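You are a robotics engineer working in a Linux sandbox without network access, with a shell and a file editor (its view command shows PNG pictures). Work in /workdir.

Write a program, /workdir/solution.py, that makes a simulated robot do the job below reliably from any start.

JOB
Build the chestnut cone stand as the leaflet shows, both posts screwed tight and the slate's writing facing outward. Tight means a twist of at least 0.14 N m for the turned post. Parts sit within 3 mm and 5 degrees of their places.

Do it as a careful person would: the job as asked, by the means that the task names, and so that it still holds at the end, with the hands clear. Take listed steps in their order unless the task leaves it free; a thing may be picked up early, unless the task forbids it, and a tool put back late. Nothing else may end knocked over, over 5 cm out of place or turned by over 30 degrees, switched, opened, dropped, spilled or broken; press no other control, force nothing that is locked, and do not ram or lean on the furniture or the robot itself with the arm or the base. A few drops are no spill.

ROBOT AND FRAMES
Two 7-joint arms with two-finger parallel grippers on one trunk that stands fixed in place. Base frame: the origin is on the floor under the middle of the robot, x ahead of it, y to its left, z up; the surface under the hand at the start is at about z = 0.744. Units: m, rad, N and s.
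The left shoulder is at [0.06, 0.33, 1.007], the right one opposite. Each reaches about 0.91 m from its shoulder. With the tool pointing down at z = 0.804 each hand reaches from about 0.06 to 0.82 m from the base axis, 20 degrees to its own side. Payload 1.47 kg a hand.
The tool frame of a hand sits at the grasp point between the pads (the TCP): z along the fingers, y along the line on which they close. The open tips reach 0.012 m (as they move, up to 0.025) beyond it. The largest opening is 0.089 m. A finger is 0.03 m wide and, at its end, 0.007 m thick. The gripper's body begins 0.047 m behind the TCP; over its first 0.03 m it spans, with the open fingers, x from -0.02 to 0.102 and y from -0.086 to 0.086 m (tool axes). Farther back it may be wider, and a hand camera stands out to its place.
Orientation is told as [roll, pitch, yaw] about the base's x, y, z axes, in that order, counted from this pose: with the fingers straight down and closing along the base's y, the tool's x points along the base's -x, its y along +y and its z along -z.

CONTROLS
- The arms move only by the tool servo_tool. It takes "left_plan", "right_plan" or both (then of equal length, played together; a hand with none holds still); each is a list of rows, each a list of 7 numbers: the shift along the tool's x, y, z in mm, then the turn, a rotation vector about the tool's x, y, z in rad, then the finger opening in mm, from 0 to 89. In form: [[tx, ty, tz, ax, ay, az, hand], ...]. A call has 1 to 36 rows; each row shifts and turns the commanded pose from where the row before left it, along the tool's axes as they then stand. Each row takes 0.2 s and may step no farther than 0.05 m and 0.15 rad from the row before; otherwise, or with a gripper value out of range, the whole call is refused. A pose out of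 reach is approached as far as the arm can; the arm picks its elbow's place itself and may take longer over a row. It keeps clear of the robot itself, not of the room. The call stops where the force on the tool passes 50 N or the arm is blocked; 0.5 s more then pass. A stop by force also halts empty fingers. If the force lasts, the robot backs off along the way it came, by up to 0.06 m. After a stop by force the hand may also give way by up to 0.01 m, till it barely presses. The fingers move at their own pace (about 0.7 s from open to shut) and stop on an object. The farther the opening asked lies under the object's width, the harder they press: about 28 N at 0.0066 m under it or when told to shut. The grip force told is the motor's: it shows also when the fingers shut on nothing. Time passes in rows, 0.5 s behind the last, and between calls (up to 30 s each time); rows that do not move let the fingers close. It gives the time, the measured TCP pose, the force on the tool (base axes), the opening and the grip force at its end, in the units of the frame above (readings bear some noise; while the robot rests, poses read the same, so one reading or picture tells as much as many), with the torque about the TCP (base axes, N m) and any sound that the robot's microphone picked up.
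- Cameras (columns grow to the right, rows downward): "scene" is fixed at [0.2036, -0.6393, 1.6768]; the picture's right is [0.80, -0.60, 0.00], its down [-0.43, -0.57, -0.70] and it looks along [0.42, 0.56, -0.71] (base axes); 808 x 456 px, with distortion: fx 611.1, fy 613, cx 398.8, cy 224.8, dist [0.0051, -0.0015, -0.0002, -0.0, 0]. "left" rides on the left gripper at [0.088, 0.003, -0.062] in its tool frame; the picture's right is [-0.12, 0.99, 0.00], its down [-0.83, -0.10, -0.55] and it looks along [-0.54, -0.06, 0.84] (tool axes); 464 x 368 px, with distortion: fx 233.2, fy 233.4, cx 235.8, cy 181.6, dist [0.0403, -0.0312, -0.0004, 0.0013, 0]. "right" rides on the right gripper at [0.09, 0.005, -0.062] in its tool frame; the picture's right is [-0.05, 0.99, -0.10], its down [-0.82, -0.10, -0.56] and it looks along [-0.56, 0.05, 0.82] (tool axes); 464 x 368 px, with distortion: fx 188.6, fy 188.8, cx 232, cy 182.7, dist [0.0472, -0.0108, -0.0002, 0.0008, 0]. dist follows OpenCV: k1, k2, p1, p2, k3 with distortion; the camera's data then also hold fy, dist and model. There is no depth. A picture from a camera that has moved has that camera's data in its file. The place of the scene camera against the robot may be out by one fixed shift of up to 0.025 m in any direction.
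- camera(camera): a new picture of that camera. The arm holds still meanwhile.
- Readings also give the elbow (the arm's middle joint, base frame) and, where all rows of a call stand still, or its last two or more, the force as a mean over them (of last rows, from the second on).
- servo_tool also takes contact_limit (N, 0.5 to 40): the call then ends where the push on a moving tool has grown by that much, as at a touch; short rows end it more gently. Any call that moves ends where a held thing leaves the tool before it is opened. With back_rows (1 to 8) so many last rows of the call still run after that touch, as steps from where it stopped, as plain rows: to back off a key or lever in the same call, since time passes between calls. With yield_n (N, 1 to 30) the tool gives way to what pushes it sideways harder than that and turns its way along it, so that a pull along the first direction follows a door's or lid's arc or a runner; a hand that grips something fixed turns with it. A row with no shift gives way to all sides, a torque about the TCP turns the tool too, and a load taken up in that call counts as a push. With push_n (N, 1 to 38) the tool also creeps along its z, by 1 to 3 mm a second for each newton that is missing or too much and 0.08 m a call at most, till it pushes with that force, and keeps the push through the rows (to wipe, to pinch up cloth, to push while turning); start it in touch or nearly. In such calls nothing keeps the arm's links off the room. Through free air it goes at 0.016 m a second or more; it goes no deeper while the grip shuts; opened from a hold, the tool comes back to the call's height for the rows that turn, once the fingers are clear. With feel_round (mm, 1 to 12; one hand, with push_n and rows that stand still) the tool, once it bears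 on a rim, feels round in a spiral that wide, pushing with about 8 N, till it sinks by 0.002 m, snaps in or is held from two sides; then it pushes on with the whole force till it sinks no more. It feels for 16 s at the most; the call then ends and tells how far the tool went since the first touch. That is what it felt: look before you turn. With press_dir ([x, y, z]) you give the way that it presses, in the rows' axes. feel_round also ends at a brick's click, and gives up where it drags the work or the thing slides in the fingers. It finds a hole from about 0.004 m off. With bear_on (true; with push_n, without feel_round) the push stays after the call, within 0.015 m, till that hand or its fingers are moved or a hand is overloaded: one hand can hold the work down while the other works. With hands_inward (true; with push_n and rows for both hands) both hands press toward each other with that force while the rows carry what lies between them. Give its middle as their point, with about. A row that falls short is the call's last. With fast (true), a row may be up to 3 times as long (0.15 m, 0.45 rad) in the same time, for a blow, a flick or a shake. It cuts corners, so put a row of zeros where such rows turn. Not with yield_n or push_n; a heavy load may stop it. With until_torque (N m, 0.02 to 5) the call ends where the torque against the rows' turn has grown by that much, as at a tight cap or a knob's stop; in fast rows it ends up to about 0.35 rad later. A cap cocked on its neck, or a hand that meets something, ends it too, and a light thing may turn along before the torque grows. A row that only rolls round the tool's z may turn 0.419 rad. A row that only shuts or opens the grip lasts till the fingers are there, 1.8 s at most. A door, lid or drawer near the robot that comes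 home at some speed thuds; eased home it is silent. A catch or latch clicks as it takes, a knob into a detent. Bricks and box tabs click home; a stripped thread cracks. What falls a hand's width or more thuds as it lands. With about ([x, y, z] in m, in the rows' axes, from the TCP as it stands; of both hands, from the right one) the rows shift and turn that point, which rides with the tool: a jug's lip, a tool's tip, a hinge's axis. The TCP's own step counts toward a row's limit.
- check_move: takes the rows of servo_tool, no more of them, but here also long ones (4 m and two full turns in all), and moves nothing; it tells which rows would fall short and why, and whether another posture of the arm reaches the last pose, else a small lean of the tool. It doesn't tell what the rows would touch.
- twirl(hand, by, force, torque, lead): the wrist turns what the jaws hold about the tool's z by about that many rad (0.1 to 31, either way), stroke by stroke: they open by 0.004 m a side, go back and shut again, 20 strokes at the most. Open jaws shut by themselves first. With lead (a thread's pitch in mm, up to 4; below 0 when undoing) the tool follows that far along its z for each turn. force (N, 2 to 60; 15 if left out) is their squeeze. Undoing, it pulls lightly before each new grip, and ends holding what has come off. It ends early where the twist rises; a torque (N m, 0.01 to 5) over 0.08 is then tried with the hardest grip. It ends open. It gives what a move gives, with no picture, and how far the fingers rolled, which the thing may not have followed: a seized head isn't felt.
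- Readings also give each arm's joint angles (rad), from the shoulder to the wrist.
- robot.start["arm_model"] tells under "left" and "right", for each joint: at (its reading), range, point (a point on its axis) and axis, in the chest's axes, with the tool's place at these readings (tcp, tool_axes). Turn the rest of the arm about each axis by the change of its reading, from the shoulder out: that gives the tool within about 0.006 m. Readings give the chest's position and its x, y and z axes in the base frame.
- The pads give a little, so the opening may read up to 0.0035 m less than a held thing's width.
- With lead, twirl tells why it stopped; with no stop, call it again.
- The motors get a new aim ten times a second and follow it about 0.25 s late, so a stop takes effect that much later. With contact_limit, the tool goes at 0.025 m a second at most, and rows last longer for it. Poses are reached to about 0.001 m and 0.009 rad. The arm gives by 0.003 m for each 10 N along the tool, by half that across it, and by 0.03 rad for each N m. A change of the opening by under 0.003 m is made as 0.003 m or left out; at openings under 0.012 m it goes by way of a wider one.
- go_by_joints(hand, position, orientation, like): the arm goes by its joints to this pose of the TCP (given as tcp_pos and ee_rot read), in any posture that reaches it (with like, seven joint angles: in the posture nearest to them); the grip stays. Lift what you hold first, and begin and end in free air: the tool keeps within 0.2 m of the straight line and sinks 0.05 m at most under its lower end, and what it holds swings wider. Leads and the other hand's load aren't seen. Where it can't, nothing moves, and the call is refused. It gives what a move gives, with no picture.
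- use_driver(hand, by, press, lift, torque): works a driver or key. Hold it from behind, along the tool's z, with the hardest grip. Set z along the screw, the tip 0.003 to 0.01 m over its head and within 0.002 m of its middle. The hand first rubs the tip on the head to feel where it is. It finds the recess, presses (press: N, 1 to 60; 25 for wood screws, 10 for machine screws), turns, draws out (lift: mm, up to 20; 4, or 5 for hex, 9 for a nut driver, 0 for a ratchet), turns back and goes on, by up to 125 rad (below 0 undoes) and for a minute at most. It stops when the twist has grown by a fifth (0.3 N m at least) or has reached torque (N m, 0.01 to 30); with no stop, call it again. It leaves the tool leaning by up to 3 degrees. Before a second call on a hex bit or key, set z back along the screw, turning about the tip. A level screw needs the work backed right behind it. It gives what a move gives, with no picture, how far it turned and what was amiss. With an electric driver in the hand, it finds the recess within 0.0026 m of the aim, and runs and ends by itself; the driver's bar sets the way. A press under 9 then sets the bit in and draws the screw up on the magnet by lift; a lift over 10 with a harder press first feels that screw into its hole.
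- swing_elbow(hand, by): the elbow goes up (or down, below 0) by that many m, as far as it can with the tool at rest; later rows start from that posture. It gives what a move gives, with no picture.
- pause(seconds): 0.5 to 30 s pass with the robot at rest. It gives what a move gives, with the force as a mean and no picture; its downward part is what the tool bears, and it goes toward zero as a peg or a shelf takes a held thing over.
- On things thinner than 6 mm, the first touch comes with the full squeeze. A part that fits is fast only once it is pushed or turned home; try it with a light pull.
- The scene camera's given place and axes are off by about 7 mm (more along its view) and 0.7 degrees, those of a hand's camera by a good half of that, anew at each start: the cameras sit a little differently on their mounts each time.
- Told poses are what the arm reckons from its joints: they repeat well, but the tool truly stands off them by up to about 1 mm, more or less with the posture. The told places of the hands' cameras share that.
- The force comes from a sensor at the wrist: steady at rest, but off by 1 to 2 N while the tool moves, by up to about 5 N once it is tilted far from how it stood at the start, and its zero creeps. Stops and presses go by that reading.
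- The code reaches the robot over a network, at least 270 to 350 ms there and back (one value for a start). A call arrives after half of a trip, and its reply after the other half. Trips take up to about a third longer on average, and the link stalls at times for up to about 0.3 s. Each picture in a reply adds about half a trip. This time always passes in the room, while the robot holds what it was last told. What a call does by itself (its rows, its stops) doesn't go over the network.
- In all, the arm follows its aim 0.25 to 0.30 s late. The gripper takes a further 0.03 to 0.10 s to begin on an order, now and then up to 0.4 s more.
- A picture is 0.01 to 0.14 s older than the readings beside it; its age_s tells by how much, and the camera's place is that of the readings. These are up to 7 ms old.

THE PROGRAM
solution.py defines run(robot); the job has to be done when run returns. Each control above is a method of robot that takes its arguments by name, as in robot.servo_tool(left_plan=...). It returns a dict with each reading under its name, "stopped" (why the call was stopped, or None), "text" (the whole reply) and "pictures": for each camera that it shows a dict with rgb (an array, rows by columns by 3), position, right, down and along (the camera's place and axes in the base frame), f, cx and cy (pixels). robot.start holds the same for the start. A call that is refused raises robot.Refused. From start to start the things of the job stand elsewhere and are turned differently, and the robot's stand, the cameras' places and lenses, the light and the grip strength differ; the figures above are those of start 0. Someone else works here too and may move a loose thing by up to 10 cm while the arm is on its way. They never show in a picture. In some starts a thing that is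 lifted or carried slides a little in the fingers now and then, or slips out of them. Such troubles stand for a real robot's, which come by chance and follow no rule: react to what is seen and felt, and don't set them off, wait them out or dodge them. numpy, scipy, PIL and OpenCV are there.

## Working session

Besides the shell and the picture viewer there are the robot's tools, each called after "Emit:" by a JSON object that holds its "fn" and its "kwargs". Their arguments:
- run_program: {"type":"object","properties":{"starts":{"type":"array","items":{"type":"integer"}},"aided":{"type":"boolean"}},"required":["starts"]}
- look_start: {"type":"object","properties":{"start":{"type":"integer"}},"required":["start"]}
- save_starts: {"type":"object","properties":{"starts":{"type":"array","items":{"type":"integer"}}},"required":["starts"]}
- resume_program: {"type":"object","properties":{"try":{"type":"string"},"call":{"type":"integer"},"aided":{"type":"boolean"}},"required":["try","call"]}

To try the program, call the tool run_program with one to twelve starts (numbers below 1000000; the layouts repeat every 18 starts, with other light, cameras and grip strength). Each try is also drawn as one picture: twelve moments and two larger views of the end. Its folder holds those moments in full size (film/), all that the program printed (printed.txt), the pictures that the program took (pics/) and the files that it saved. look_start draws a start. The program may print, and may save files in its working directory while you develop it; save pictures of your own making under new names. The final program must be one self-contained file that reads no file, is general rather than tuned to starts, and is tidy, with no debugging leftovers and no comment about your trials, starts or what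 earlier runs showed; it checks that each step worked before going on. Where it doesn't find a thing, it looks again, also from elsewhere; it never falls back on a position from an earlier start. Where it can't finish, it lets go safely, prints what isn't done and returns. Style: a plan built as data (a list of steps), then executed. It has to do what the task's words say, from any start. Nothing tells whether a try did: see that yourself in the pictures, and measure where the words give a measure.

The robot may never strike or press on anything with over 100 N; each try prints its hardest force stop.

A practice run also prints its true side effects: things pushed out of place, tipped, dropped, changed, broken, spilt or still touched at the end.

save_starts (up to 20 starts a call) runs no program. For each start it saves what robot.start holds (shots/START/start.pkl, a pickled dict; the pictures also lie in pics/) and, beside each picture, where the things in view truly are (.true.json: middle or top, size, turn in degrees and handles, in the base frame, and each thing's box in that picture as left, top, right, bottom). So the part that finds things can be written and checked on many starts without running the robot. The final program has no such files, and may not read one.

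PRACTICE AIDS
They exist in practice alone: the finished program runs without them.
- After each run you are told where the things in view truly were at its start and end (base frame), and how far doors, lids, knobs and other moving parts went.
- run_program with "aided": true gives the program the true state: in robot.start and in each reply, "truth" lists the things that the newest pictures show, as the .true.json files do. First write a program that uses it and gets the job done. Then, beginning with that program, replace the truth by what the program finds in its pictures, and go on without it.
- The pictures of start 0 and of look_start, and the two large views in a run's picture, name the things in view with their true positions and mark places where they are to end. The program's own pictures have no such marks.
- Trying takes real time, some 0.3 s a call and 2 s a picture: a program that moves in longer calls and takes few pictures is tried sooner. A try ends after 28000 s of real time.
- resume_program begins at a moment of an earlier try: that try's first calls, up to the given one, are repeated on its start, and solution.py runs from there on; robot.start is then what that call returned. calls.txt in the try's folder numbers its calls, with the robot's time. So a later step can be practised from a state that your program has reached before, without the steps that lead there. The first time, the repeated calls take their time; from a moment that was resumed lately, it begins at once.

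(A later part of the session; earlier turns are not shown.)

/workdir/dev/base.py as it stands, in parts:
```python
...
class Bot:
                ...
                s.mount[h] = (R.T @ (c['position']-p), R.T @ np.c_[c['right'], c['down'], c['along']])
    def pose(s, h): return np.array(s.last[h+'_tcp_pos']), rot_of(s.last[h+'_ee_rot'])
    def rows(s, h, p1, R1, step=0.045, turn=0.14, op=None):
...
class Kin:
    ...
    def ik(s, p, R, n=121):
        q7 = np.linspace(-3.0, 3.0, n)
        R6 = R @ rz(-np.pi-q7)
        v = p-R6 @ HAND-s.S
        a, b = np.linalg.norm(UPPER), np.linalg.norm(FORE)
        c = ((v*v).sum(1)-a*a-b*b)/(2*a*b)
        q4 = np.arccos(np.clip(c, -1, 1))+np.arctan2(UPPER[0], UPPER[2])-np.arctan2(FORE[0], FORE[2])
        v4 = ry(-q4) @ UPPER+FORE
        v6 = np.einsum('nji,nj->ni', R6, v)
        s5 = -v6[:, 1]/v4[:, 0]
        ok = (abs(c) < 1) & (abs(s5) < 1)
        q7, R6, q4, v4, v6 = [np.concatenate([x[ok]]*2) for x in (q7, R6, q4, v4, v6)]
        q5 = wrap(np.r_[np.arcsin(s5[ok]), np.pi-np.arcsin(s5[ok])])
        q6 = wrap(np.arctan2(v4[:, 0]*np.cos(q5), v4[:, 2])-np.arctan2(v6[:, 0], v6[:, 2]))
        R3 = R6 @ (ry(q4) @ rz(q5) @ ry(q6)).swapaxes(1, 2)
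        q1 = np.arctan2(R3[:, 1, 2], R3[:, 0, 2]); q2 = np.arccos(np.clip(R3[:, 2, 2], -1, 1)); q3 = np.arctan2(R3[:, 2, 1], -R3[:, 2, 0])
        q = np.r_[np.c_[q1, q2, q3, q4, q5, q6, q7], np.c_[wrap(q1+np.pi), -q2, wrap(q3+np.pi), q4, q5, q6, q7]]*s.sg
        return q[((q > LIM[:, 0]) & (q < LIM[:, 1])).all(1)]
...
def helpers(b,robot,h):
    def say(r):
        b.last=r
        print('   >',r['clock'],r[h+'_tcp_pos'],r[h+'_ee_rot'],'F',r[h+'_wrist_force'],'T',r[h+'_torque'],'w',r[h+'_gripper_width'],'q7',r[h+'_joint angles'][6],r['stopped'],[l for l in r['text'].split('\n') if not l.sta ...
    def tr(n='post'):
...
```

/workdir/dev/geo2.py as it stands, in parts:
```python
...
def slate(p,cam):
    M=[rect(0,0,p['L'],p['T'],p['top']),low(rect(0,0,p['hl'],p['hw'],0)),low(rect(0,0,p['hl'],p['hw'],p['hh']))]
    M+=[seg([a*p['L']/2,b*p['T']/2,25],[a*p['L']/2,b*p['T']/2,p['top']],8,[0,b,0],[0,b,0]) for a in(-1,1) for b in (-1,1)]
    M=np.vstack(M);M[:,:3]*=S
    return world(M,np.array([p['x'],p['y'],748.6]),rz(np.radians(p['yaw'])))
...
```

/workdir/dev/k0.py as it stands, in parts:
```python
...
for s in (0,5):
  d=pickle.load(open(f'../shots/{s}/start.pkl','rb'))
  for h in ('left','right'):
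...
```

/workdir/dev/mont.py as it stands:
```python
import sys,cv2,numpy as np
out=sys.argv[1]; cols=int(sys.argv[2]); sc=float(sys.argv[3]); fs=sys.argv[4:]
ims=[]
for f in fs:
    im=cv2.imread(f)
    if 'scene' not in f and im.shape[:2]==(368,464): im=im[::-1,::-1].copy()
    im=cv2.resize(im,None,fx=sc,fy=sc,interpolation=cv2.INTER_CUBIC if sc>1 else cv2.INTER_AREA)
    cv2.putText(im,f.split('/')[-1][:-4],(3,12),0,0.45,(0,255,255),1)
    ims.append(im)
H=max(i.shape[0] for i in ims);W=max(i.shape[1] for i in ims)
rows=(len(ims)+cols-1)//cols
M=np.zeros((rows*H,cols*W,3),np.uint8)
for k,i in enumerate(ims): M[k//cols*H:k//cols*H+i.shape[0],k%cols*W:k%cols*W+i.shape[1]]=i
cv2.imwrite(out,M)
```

View /workdir/pics/m.png

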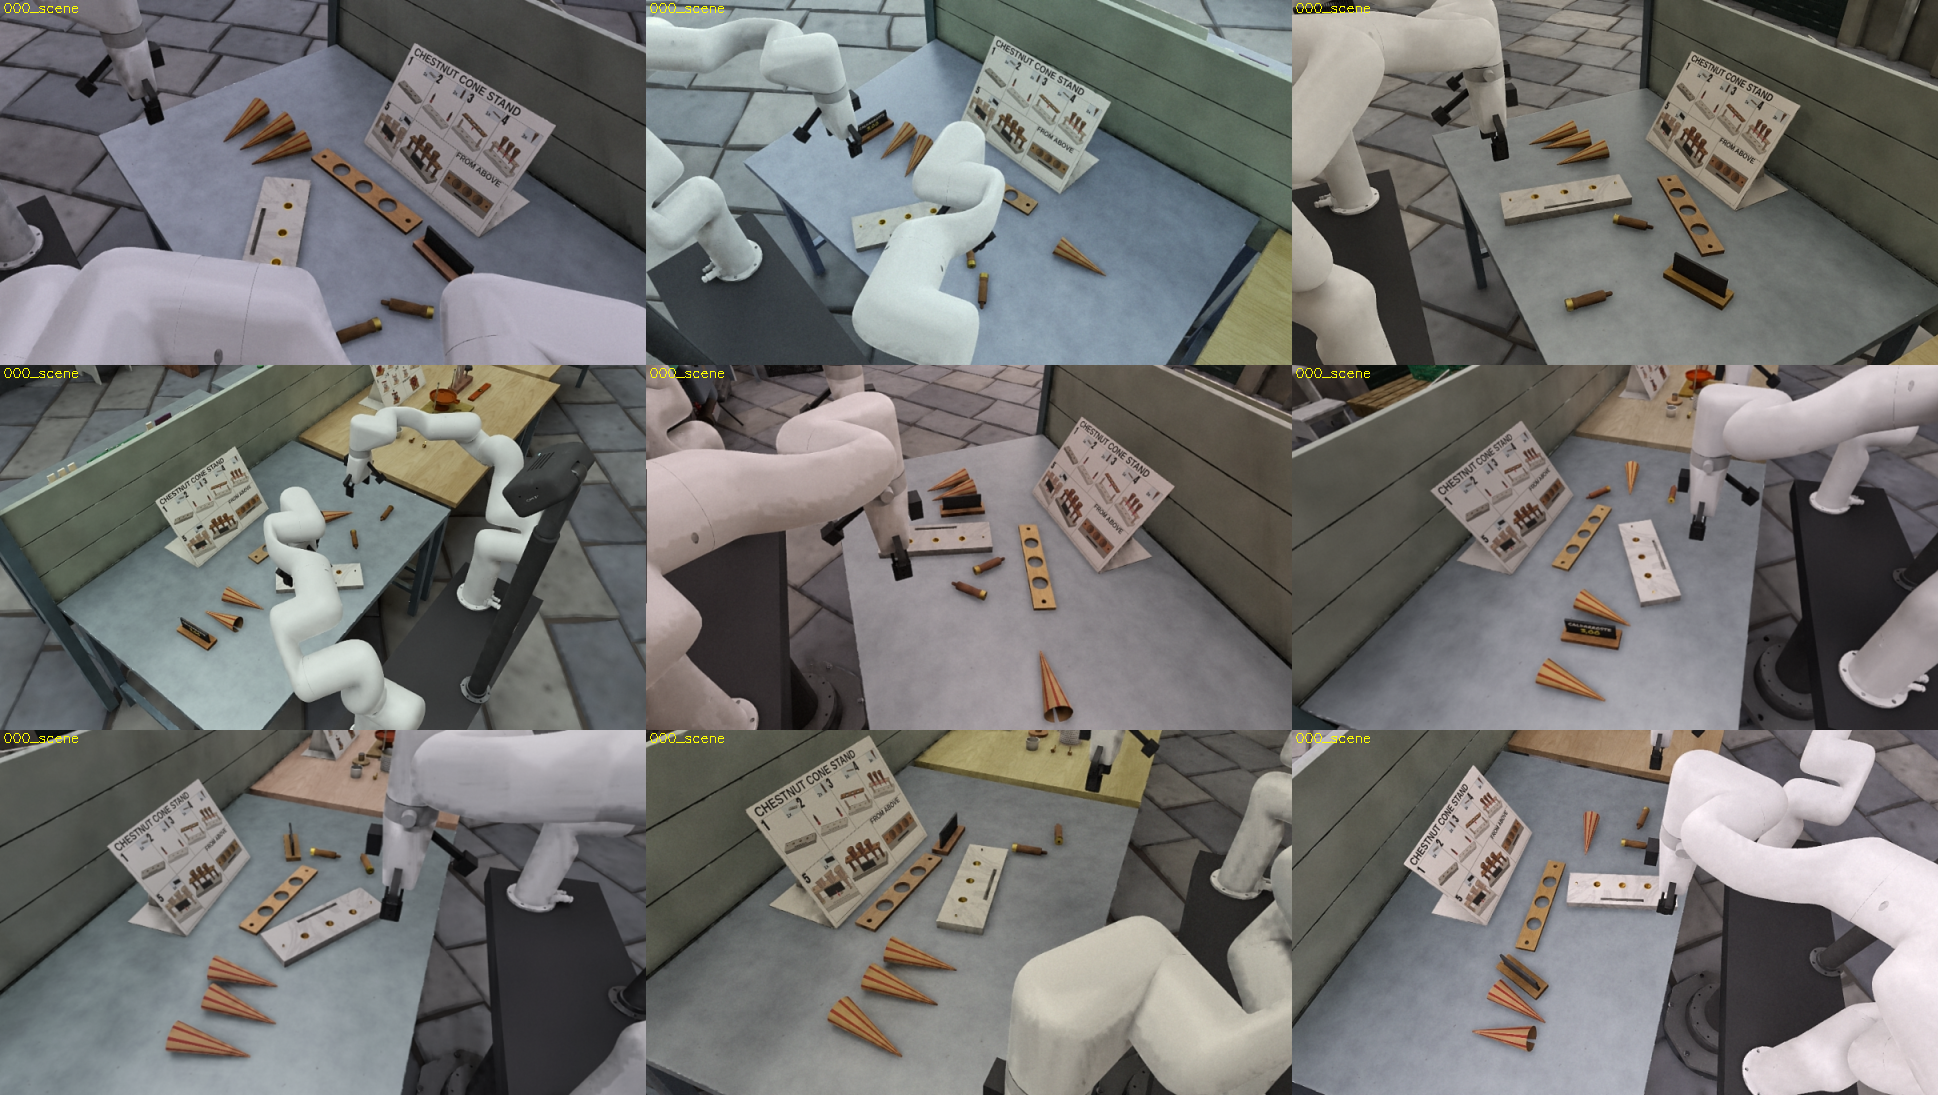

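View /workdir/pics/m2.png

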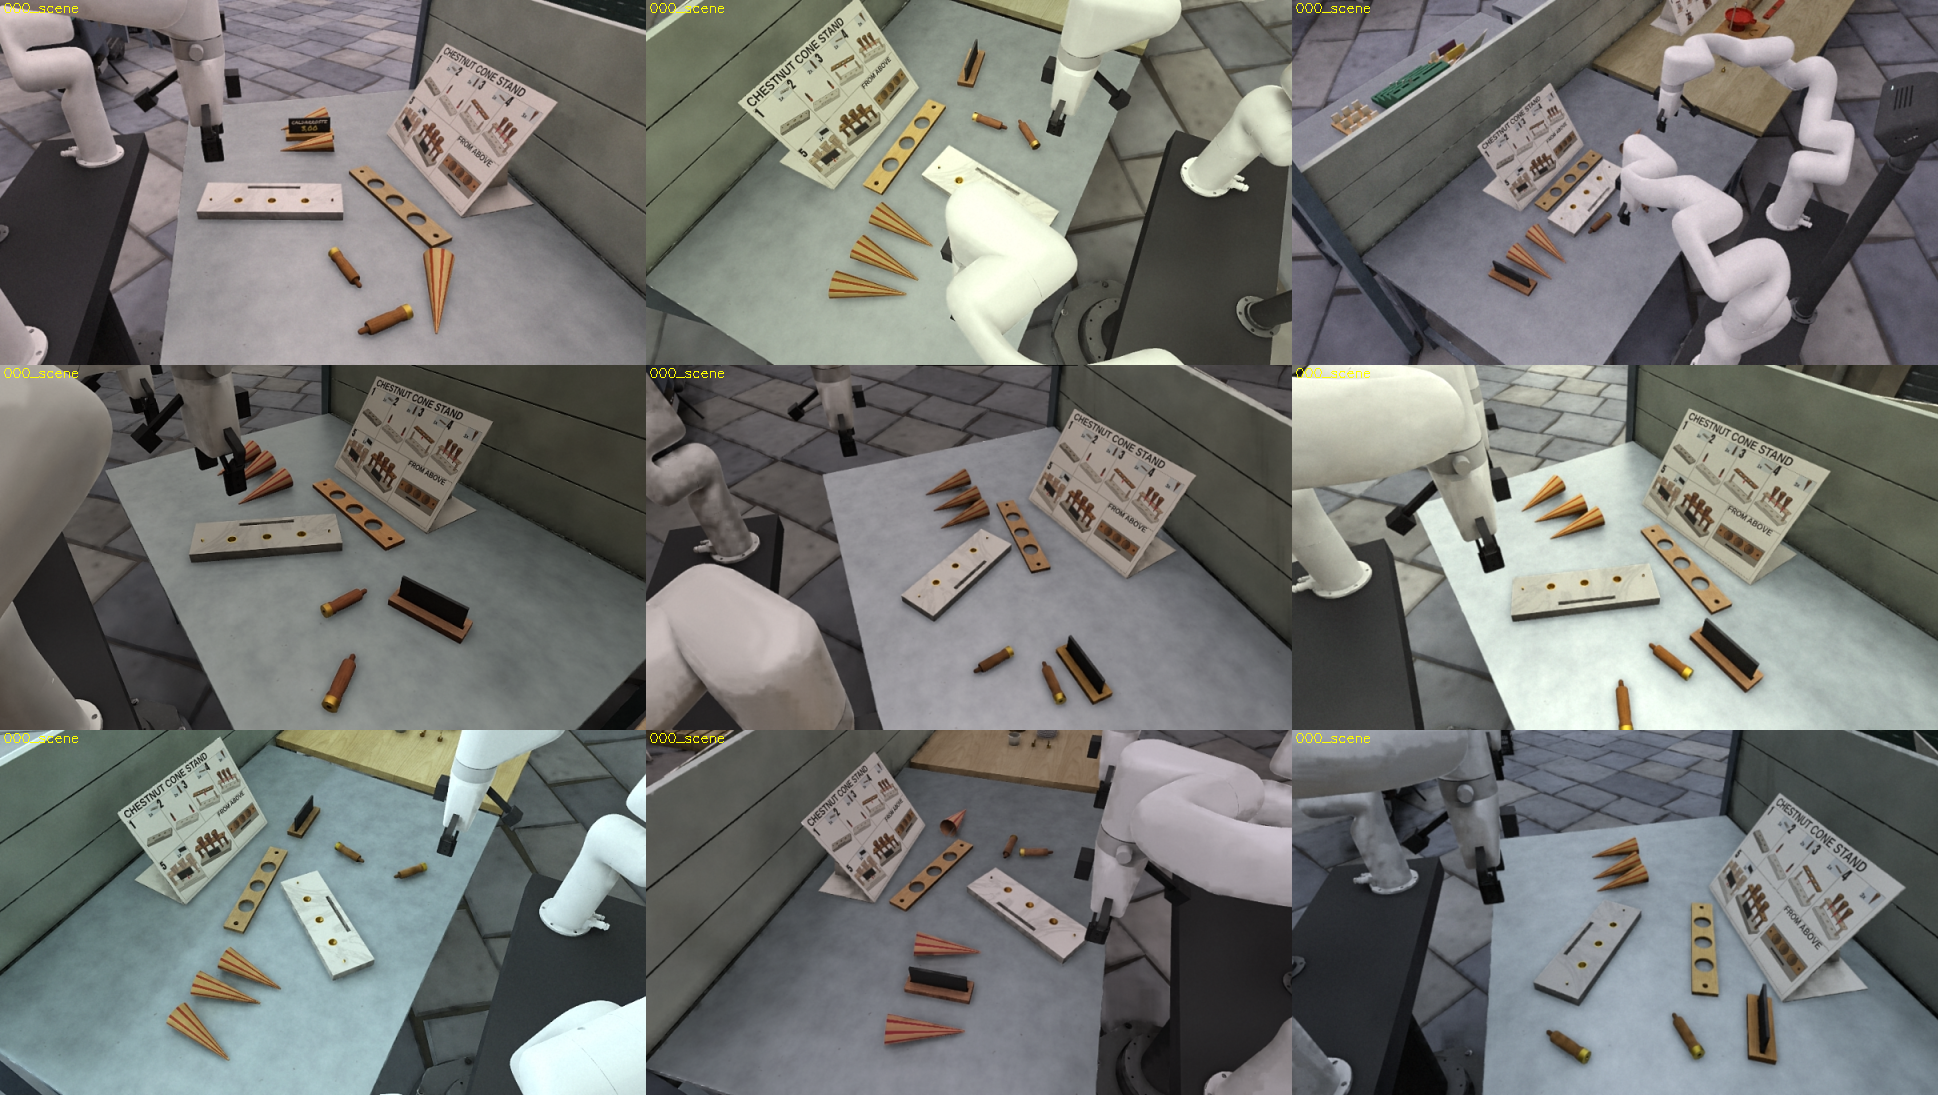

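```bash
mkdir -p /workdir/src && cd /workdir/src && cat > a_geometry.py <<'EOF'
"""Builds the chestnut cone stand: two posts screwed onto the foot, the rail, three cones, the slate.

The hand cameras find the parts by fitting their outlines, a planner chooses grasps and ways that keep
clear of everything else, and each step of the plan is checked before the next one begins.
Lengths are in mm, angles in rad, and a pose is a 4 x 4 matrix in the base frame.
"""
from collections import namedtuple
from itertools import product

import cv2
import numpy as np
from numpy import pi, radians
from numpy.linalg import inv, norm
from scipy.spatial.transform import Rotation

X, Y, Z = 0, 1, 2
UP = np.array([0.0, 0.0, 1.0])
DOWN = np.diag([-1.0, 1.0, -1.0, 1.0])  # the tool with its fingers down, closing along y


class Setback(Exception):
    """An action did not work; the step may be tried again."""


# ---------------------------------------------------------------- poses

def unit(v):
    return v / np.maximum(norm(v, axis=-1, keepdims=True), 1e-12)


def wrap(angle):
    return (angle + pi) % (2 * pi) - pi


def circle(count):
    """So many angles, spread evenly round a full turn."""
    return np.arange(count) * 2 * pi / count


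def shift(x=0.0, y=0.0, z=0.0):
    pose = np.eye(4)
    pose[:3, 3] = x, y, z
    return pose


def spin(axis, angle, size=3):
    """Rotation matrices about a coordinate axis, one for each angle."""
    i, j = (axis + 1) % 3, (axis + 2) % 3
    out = np.zeros(np.shape(angle) + (size, size)) + np.eye(size)
    out[..., i, i] = out[..., j, j] = np.cos(angle)
    out[..., j, i] = np.sin(angle)
    out[..., i, j] = -out[..., j, i]
    return out


def turn(axis, angle):
    return spin(axis, angle, 4)


def frame(axes, origin):
    pose = np.zeros(np.shape(axes)[:-2] + (4, 4))
    pose[..., :3, :3], pose[..., :3, 3], pose[..., 3, 3] = axes, origin, 1
    return pose


def nudge(twist):
    """The pose for a shift and a rotation vector, given as six numbers."""
    return frame(Rotation.from_rotvec(twist[..., 3:]).as_matrix(), twist[..., :3])


def twist_of(pose):
    return np.concatenate([pose[..., :3, 3], Rotation.from_matrix(pose[..., :3, :3]).as_rotvec()], -1)


def apart(a, b):
    """The distance and the angle between two poses."""
    twist = twist_of(inv(a) @ b)
    return norm(twist[..., :3], axis=-1), norm(twist[..., 3:], axis=-1)


def place(pose, points):
    """Points of a pose's own frame in its parent frame; the pose may be a stack of poses."""
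    return np.asarray(points, float) @ np.swapaxes(pose[..., :3, :3], -1, -2) + pose[..., None, :3, 3]


def line(a, b, step, swing=0.12):
    """Evenly spaced poses that lead straight from a (left out) to b."""
    distance, angle = apart(a, b)
    count = int(max(distance / step, angle / swing)) + 1
    return a @ nudge(np.outer(np.arange(1, count + 1) / count, twist_of(inv(a) @ b)))


def grid(*axes):
    return np.array(list(product(*axes)), float)


# ---------------------------------------------------------------- the arm's shape

UPPER_ARM = np.array([52.5, 0.0, 293.0])
FOREARM = np.array([-77.5, 0.0, 342.5])
WRIST_TO_TOOL = np.array([-76.0, 0.0, 246.8])
JOINT_LOW = np.array([-2.0, -1.6, -2.2, 0.5, -2.95, 0.12, -2.98])  # elbow up, wrist never flipped
JOINT_HIGH = np.array([2.0, 1.95, 2.2, 2.9, 2.95, 2.7, 2.98])
OPEN = 89.0
FINGER_HALF_WIDTH = 15.0


def tip_length(width):
    """How far the fingertips reach beyond the grasp point at this opening."""
    return np.sqrt(55.0 ** 2 - (width / 2 - 9) ** 2) - 29.7


def hand_balls(width):
    """The gripper with its camera as balls (x, y, z, radius) in the tool frame."""
    y, z = width / 2, tip_length(width)
    finger = np.vstack([
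        grid([-11.5, -4, 4, 11.5], [y + 3.5], z - np.array([3.5, 11, 19, 27, 35]), [3.5]),
        grid([-8, 8], [y + 9], [z - 45], [8]),
        grid([-7, 7], [y + 18], [z - 54], [8]),
        grid([-6, 6], [y + 26], [z - 62], [9]),
        grid([-7, 7], [y / 2 + 15], [z / 2 - 61], [10]),
        [[0, 0.65 * y + 34, 0.65 * z - 73, 11], [0, 0.3 * y + 37, 0.3 * z - 83, 12],
         [0, 10, -66, 20], [0, 30, -91, 21], [0, 14, -115, 33]]])
    body = [[0, 0, -90, 23], [0, 0, -145, 41], [0, 0, -180, 45], [0, 0, -215, 45], [0, 0, -247, 50],
            [-42, 0, -122, 27], [-42, 0, -150, 27], [97, 0, -73, 27], [68, 0, -105, 14], [50, 0, -125, 14]]
    return np.vstack([finger, finger * [1, -1, 1, 1], body])


class Kinematics:
    """Forward and inverse kinematics of one seven-joint arm."""

    def __init__(self, side):
        self.shoulder = np.array([60.0, 330.0 * side, 1007.0])
        self.signs = np.array([-side, 1, -side, 1, -side, 1, -side], float)

    def links(self, joints):
        """The frames of elbow, wrist and tool."""
        q = np.moveaxis(joints * self.signs, -1, 0)
        upper = spin(Z, q[0]) @ spin(Y, q[1]) @ spin(Z, q[2])
        fore = upper @ spin(Y, q[3])
        hand = fore @ spin(Z, q[4]) @ spin(Y, q[5])
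        elbow = self.shoulder + upper @ UPPER_ARM
        wrist = elbow + fore @ FOREARM
        return frame(fore, elbow), frame(hand, wrist), frame(hand @ spin(Z, q[6] + pi), wrist + hand @ WRIST_TO_TOOL)

    def tool(self, joints):
        return self.links(joints)[2]

    def link_balls(self, joints):
        """Centres and radii of balls that cover forearm and wrist."""
        elbow, wrist, _ = self.links(joints)
        fore = place(elbow, [[0, 0, 0], [-60, 0, 50], [-77, 0, 120], [-77, 0, 190], [-77, 0, 265]])
        hand = place(wrist, [[0, -32, 0], [0, 32, 0], [-45, -32, 0], [-45, 32, 0]])
        return np.concatenate([fore, hand], -2), np.array([85, 70, 52, 55, 65, 52, 52, 52, 52.0])

    def postures(self, pose):
        """Joint angles that reach a pose, sampled over the last joint."""
        q7 = np.linspace(-2.85, 2.85, 96)
        hand = pose[:3, :3] @ spin(Z, -pi - q7)
        wrist = pose[:3, 3] - hand @ WRIST_TO_TOOL - self.shoulder
        a, b = norm(UPPER_ARM), norm(FOREARM)
        cos4 = ((wrist ** 2).sum(1) - a * a - b * b) / (2 * a * b)
        if cos4.min() >= 1:
            return np.empty((0, 7))
        q4 = np.arccos(np.clip(cos4, -1, 1)) + np.arcsin(UPPER_ARM[X] / a) - np.arcsin(FOREARM[X] / b)
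        in_fore, in_hand = spin(Y, -q4) @ UPPER_ARM + FOREARM, np.einsum('nji,nj->ni', hand, wrist)
        sin5 = -in_hand[:, Y] / in_fore[:, X]
        keep = np.flatnonzero((abs(cos4) < 1) & (abs(sin5) < 1))
        q5 = wrap(np.r_[np.arcsin(sin5[keep]), pi - np.arcsin(sin5[keep])])
        q7, hand, q4, in_fore, in_hand = (v[np.r_[keep, keep]] for v in (q7, hand, q4, in_fore, in_hand))
        q6 = wrap(np.arctan2(in_fore[:, X] * np.cos(q5), in_fore[:, Z]) - np.arctan2(in_hand[:, X], in_hand[:, Z]))
        upper = hand @ (spin(Y, q4) @ spin(Z, q5) @ spin(Y, q6)).swapaxes(1, 2)
        q1, q3 = np.arctan2(upper[:, 1, 2], upper[:, 0, 2]), np.arctan2(upper[:, 2, 1], -upper[:, 2, 0])
        q2 = np.arccos(np.clip(upper[:, 2, 2], -1, 1))
        joints = np.r_[np.c_[q1, q2, q3, q4, q5, q6, q7],
                       np.c_[wrap(q1 + pi), -q2, wrap(q3 + pi), q4, q5, q6, q7]] * self.signs
        return joints[((joints > JOINT_LOW + 0.1) & (joints < JOINT_HIGH - 0.1)).all(1)]

    def track(self, joints, poses):
        """The postures that the servo takes along these poses, or None where it would not get through."""
        scale, path = np.array([1e-3] * 3 + [1] * 3), []
        for pose in poses:
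            for _ in range(8):
                tools = self.tool(joints + np.vstack([np.zeros(7), 1e-5 * np.eye(7)]))
                twists = twist_of(inv(tools[0]) @ np.concatenate([tools[1:], pose[None]])) * scale
                if norm(twists[7]) < 3e-4:
                    break
                step = np.linalg.pinv(twists[:7].T * 1e5) @ twists[7]
                joints = joints + step * min(1, 0.15 / abs(step).max())
            else:
                return None
            path.append(joints)
        return np.array(path)


def awkwardness(joints):
    """How far postures are from easy ones: elbow up, not stretched out, no joint near its limit."""
    room = np.minimum(joints - JOINT_LOW, JOINT_HIGH - joints)
    return (joints ** 2) @ [0.1, 0, 0.5, 0, 0.03, 0, 0.01] + 5 * (np.maximum(0.45 - room, 0) ** 2).sum(-1)
EOF
cd /workdir; python3 - <<'EOF'
import sys; sys.path.insert(0,'src')
from a_geometry import *
import pickle,time
np.set_printoptions(precision=2,suppress=True,linewidth=200)
for s in range(0,38):
    st=pickle.load(open(f'shots/{s}/start.pkl','rb'))
    print(s,[ (np.array(st[h+'_tcp_pos']),np.array(st[h+'_joint angles'])) for h in ('left','right')].__repr__().replace('array',''))
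k=Kinematics(1); q=np.array(st['left_joint angles']); T=k.tool(q); print(T,st['left_tcp_pos'])
t=time.time()
for i in range(100): Q=k.postures(T)
print(time.time()-t,len(Q),abs(k.tool(Q)-T).max())
t=time.time(); P=k.track(q,line(T,shift(100,100,-100)@T@turn(Z,1),20)); print(time.time()-t,P.shape)
print(st['text'][:1500]); print(st.keys())
EOF
```

```text
0 [(([0.41, 0.21, 1.07]), ([ 1.24, -0.5 , -0.71,  2.1 , -0.32,  1.45, -2.5 ])), (([ 0.46, -0.65,  1.09]), ([-0.23,  0.15, -0.5 ,  1.52,  0.07,  1.49,  2.41]))]
1 [(([0.4 , 0.23, 1.04]), ([ 1.21, -0.6 , -0.71,  2.22, -0.39,  1.42, -2.49])), (([ 0.44, -0.15,  1.05]), ([ 1.15, -0.28, -0.62,  2.03, -0.17,  1.34, -2.56]))]
2 [(([0.46, 0.26, 0.98]), ([ 1.2 , -0.38, -0.94,  2.21, -0.33,  1.18, -2.71])), (([ 0.39, -0.07,  1.06]), ([ 0.73, -0.22, -0.06,  2.  , -0.01,  1.36, -2.46]))]
3 [(([0.42, 0.19, 1.09]), ([ 1.44, -0.51, -0.82,  1.99, -0.37,  1.52, -2.43])), (([ 0.57, -0.31,  1.  ]), ([ 1.98, -0.75, -1.52,  1.75, -0.75,  1.47, -2.57]))]
4 [(([0.45, 0.1 , 1.05]), ([ 0.53, -0.08,  0.  ,  1.89,  0.  ,  1.33, -2.61])), (([ 0.45, -0.25,  1.  ]), ([ 1.56, -0.71, -1.08,  2.17, -0.62,  1.4 , -2.42]))]
5 [(([0.48, 0.18, 0.99]), ([ 0.71, -0.1 , -0.36,  2.08, -0.04,  1.16, -2.78])), (([ 0.45, -0.2 ,  1.08]), ([ 1.64, -0.51, -1.02,  1.91, -0.43,  1.52, -2.44]))]
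6 [(([0.43, 0.17, 1.06]), ([ 1.28, -0.37, -0.74,  2.05, -0.25,  1.38, -2.51])), (([ 0.42, -0.2 ,  1.09]), ([ 1.6 , -0.66, -0.88,  1.99, -0.49,  1.6 , -2.32]))]
7 [(([0.31, 0.65, 0.99]), ([-0.32, -0.29, -0.54,  2.22, -0.16,  1.18,  2.37])), (([ 0.44, -0.14,  1.06]), ([ 1.13, -0.21, -0.59,  1.96, -0.12,  1.36, -2.57]))]
8 [(([0.38, 0.1 , 1.09]), ([ 0.88, -0.29, -0.21,  1.99, -0.06,  1.44, -2.46])), (([ 0.46, -0.38,  1.05]), ([ 1.37, -0.8 , -1.04,  2.02, -0.67,  1.59, -2.66]))]
9 [(([0.41, 0.21, 1.04]), ([ 1.24, -0.51, -0.73,  2.18, -0.34,  1.36, -2.5 ])), (([ 0.43, -0.17,  1.03]), ([ 1.15, -0.32, -0.65,  2.12, -0.2 ,  1.29, -2.56]))]
10 [(([0.46, 0.27, 1.02]), ([ 1.25, -0.46, -0.94,  2.15, -0.38,  1.31, -2.67])), (([ 0.45, -0.11,  1.05]), ([ 0.58, -0.11, -0.07,  1.92, -0.01,  1.33, -2.62]))]
11 [(([0.45, 0.11, 1.  ]), ([ 0.6 , -0.1 , -0.08,  2.04, -0.01,  1.2 , -2.62])), (([ 0.54, -0.3 ,  1.  ]), ([ 1.9 , -0.88, -1.34,  1.85, -0.85,  1.56, -2.45]))]
12 [(([0.43, 0.16, 1.01]), ([ 0.88, -0.26, -0.42,  2.15, -0.11,  1.23, -2.63])), (([ 0.42, -0.27,  1.05]), ([ 1.45, -0.79, -0.89,  2.14, -0.59,  1.57, -2.4 ]))]
13 [(([0.43, 0.23, 1.07]), ([ 0.67, -0.34, -0.34,  2.05, -0.11,  1.41, -2.78])), (([ 0.4 , -0.55,  1.07]), ([-0.8 , -0.27,  0.2 ,  2.01,  0.05,  1.4 ,  2.52]))]
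14 [(([0.46, 0.27, 1.  ]), ([ 1.55, -0.74, -1.1 ,  2.16, -0.66,  1.42, -2.44])), (([ 0.38, -0.1 ,  1.07]), ([ 0.94, -0.31, -0.27,  2.06, -0.09,  1.38, -2.44]))]
15 [(([0.33, 0.62, 1.02]), ([-0.69, -0.26, -0.12,  2.15, -0.03,  1.25,  2.35])), (([ 0.37, -0.11,  1.07]), ([ 0.94, -0.34, -0.28,  2.08, -0.09,  1.39, -2.45]))]
16 [(([0.4 , 0.24, 1.06]), ([ 1.2 , -0.62, -0.69,  2.18, -0.39,  1.48, -2.49])), (([ 0.44, -0.15,  1.07]), ([ 1.14, -0.25, -0.61,  1.97, -0.14,  1.38, -2.57]))]
17 [(([0.42, 0.19, 1.1 ]), ([ 1.45, -0.51, -0.81,  1.96, -0.36,  1.55, -2.44])), (([ 0.41, -0.21,  1.05]), ([ 1.55, -0.71, -0.9 ,  2.14, -0.54,  1.5 , -2.31]))]
18 [(([0.46, 0.25, 1.02]), ([ 0.88, -0.29, -0.6 ,  2.13, -0.17,  1.26, -2.79])), (([ 0.44, -0.13,  1.02]), ([ 0.94, -0.17, -0.43,  2.05, -0.07,  1.24, -2.6 ]))]
19 [(([0.42, 0.2 , 1.05]), ([ 1.25, -0.49, -0.72,  2.13, -0.32,  1.4 , -2.5 ])), (([ 0.43, -0.18,  1.05]), ([ 1.15, -0.36, -0.64,  2.09, -0.22,  1.35, -2.55]))]
20 [(([0.42, 0.31, 1.06]), ([ 1.18, -0.69, -0.82,  2.14, -0.48,  1.52, -2.62])), (([ 0.45, -0.12,  1.05]), ([ 0.73, -0.13, -0.22,  1.94, -0.03,  1.33, -2.62]))]
21 [(([0.45, 0.67, 1.04]), ([-0.27,  0.14, -0.49,  1.68,  0.07,  1.33,  2.38])), (([ 0.43, -0.17,  1.05]), ([ 1.15, -0.33, -0.64,  2.07, -0.2 ,  1.34, -2.56]))]
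22 [(([0.59, 0.24, 0.98]), ([ 2.23, -0.78, -1.64,  1.66, -0.78,  1.46, -2.47])), (([ 0.39, -0.26,  1.05]), ([ 1.1 , -0.66, -0.64,  2.24, -0.38,  1.46, -2.54]))]
23 [(([0.44, 0.13, 1.01]), ([ 0.81, -0.16, -0.32,  2.08, -0.05,  1.22, -2.62])), (([ 0.41, -0.22,  1.06]), ([ 1.13, -0.53, -0.64,  2.15, -0.31,  1.44, -2.54]))]
24 [(([0.41, 0.22, 1.05]), ([ 1.23, -0.55, -0.72,  2.17, -0.36,  1.41, -2.49])), (([ 0.36, -0.15,  1.1 ]), ([ 1.07, -0.48, -0.4 ,  2.08, -0.18,  1.51, -2.42]))]
25 [(([0.31, 0.65, 1.1 ]), ([-0.78, -0.26, -0.11,  1.94, -0.03,  1.47,  2.26])), (([ 0.38, -0.11,  1.08]), ([ 0.94, -0.32, -0.27,  2.04, -0.08,  1.41, -2.45]))]
26 [(([0.45, 0.12, 1.05]), ([ 0.79, -0.15, -0.27,  1.95, -0.04,  1.33, -2.62])), (([ 0.46, -0.39,  1.02]), ([-1.06, -0.35,  0.8 ,  2.14,  0.26,  1.27,  2.77]))]
27 [(([0.41, 0.21, 1.07]), ([ 1.24, -0.52, -0.7 ,  2.08, -0.33,  1.48, -2.5 ])), (([ 0.46, -0.19,  1.05]), ([ 1.69, -0.48, -1.11,  1.97, -0.43,  1.41, -2.44]))]
28 [(([0.46, 0.27, 1.02]), ([ 1.59, -0.74, -1.08,  2.09, -0.64,  1.47, -2.44])), (([ 0.37, -0.13,  1.08]), ([ 1.02, -0.4 , -0.36,  2.08, -0.14,  1.44, -2.43]))]
29 [(([0.45, 0.1 , 1.04]), ([ 0.53, -0.08,  0.  ,  1.92,  0.  ,  1.3 , -2.61])), (([ 0.45, -0.24,  1.05]), ([ 1.57, -0.64, -1.02,  2.05, -0.53,  1.48, -2.44]))]
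30 [(([0.44, 0.14, 1.  ]), ([ 0.81, -0.18, -0.33,  2.13, -0.06,  1.18, -2.63])), (([ 0.43, -0.18,  1.01]), ([ 1.16, -0.36, -0.67,  2.19, -0.23,  1.24, -2.55]))]
31 [(([0.36, 0.29, 1.09]), ([-1.01, -0.88,  0.68,  2.16,  0.51,  1.71,  2.69])), (([ 0.39, -0.05,  1.09]), ([ 0.58, -0.15,  0.12,  1.85,  0.02,  1.44, -2.45]))]
32 [(([0.41, 0.22, 1.07]), ([ 1.58, -0.76, -0.88,  2.1 , -0.56,  1.58, -2.29])), (([ 0.38, -0.09,  1.09]), ([ 0.79, -0.26, -0.12,  1.96, -0.03,  1.44, -2.47]))]
33 [(([0.41, 0.22, 1.07]), ([ 1.24, -0.54, -0.7 ,  2.1 , -0.34,  1.47, -2.5 ])), (([ 0.44, -0.14,  1.06]), ([ 1.13, -0.21, -0.59,  1.95, -0.12,  1.37, -2.57]))]
34 [(([0.42, 0.19, 1.07]), ([ 1.67, -0.67, -0.94,  2.02, -0.52,  1.55, -2.29])), (([ 0.45, -0.1 ,  1.02]), ([ 0.46, -0.09,  0.06,  2.  ,  0.01,  1.23, -2.62]))]
35 [(([0.43, 0.16, 0.99]), ([ 0.86, -0.23, -0.41,  2.19, -0.1 ,  1.17, -2.63])), (([ 0.44, -0.15,  1.01]), ([ 1.16, -0.25, -0.65,  2.13, -0.16,  1.22, -2.56]))]
36 [(([0.42, 0.2 , 1.02]), ([ 1.26, -0.46, -0.75,  2.19, -0.32,  1.31, -2.5 ])), (([ 0.37, -0.12,  1.09]), ([ 1.  , -0.37, -0.33,  2.05, -0.12,  1.45, -2.44]))]
37 [(([0.4 , 0.23, 1.04]), ([ 1.21, -0.59, -0.72,  2.22, -0.38,  1.41, -2.49])), (([ 0.43, -0.17,  1.02]), ([ 1.16, -0.33, -0.66,  2.16, -0.21,  1.25, -2.55]))]
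[[  -1.      0.     -0.    400.91]
 [   0.      1.      0.    230.47]
 [   0.      0.     -1.   1040.32]
 [   0.      0.      0.      1.  ]] [0.401, 0.2304, 1.0404]
0.024667739868164062 24 4.547473508864641e-13
0.004887580871582031 (9, 7)
clock: 0.0
left_tcp_pos: [0.401, 0.2304, 1.0404]
left_ee_rot: [0.002, 0.005, 0.0]
left_wrist_force: [0.0, 0.0, 0.0]
left_torque: [0.0, 0.0, 0.0]
left_gripper_width: 0.0889
left_finger_force: 0.0
left_joint angles: [1.213, -0.595, -0.717, 2.217, -0.382, 1.414, -2.491]
left_elbow: [0.046, 0.4648, 1.2722]
right_tcp_pos: [0.4296, -0.1722, 1.016]
right_ee_rot: [0.0, 0.0, 0.0]
right_wrist_force: [0.0, 0.0, 0.0]
right_torque: [0.0, 0.0, 0.0]
right_gripper_width: 0.0889
right_finger_force: 0.0
right_joint angles: [1.157, -0.333, -0.663, 2.159, -0.213, 1.255, -2.553]
right_elbow: [0.0672, -0.3949, 1.2971]
chest position: [0.0001, -0.0001, 1.007]
chest axes: [[1.0, 0.0004, 0.0], [-0.0004, 1.0, 0.0], [0.0, 0.0, 1.0]]
dict_keys(['stopped', 'text', 'clock', 'left_tcp_pos', 'left_ee_rot', 'left_wrist_force', 'left_torque', 'left_gripper_width', 'left_finger_force', 'left_joint angles', 'left_elbow', 'right_tcp_pos', 'right_ee_rot', 'right_wrist_force', 'right_torque', 'right_gripper_width', 'right_finger_force', 'right_joint angles', 'right_elbow', 'chest position', 'chest axes', 'pictures', 'arm_model'])
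```

```bash
cd /workdir; ls runs/005_start16/pics/*.png | wc -l; python3 dev/mont.py pics/m.png 5 0.8 $(ls runs/005_start16/pics/*t.png | awk 'NR%2==0' | head -20)
```

```text
41
```

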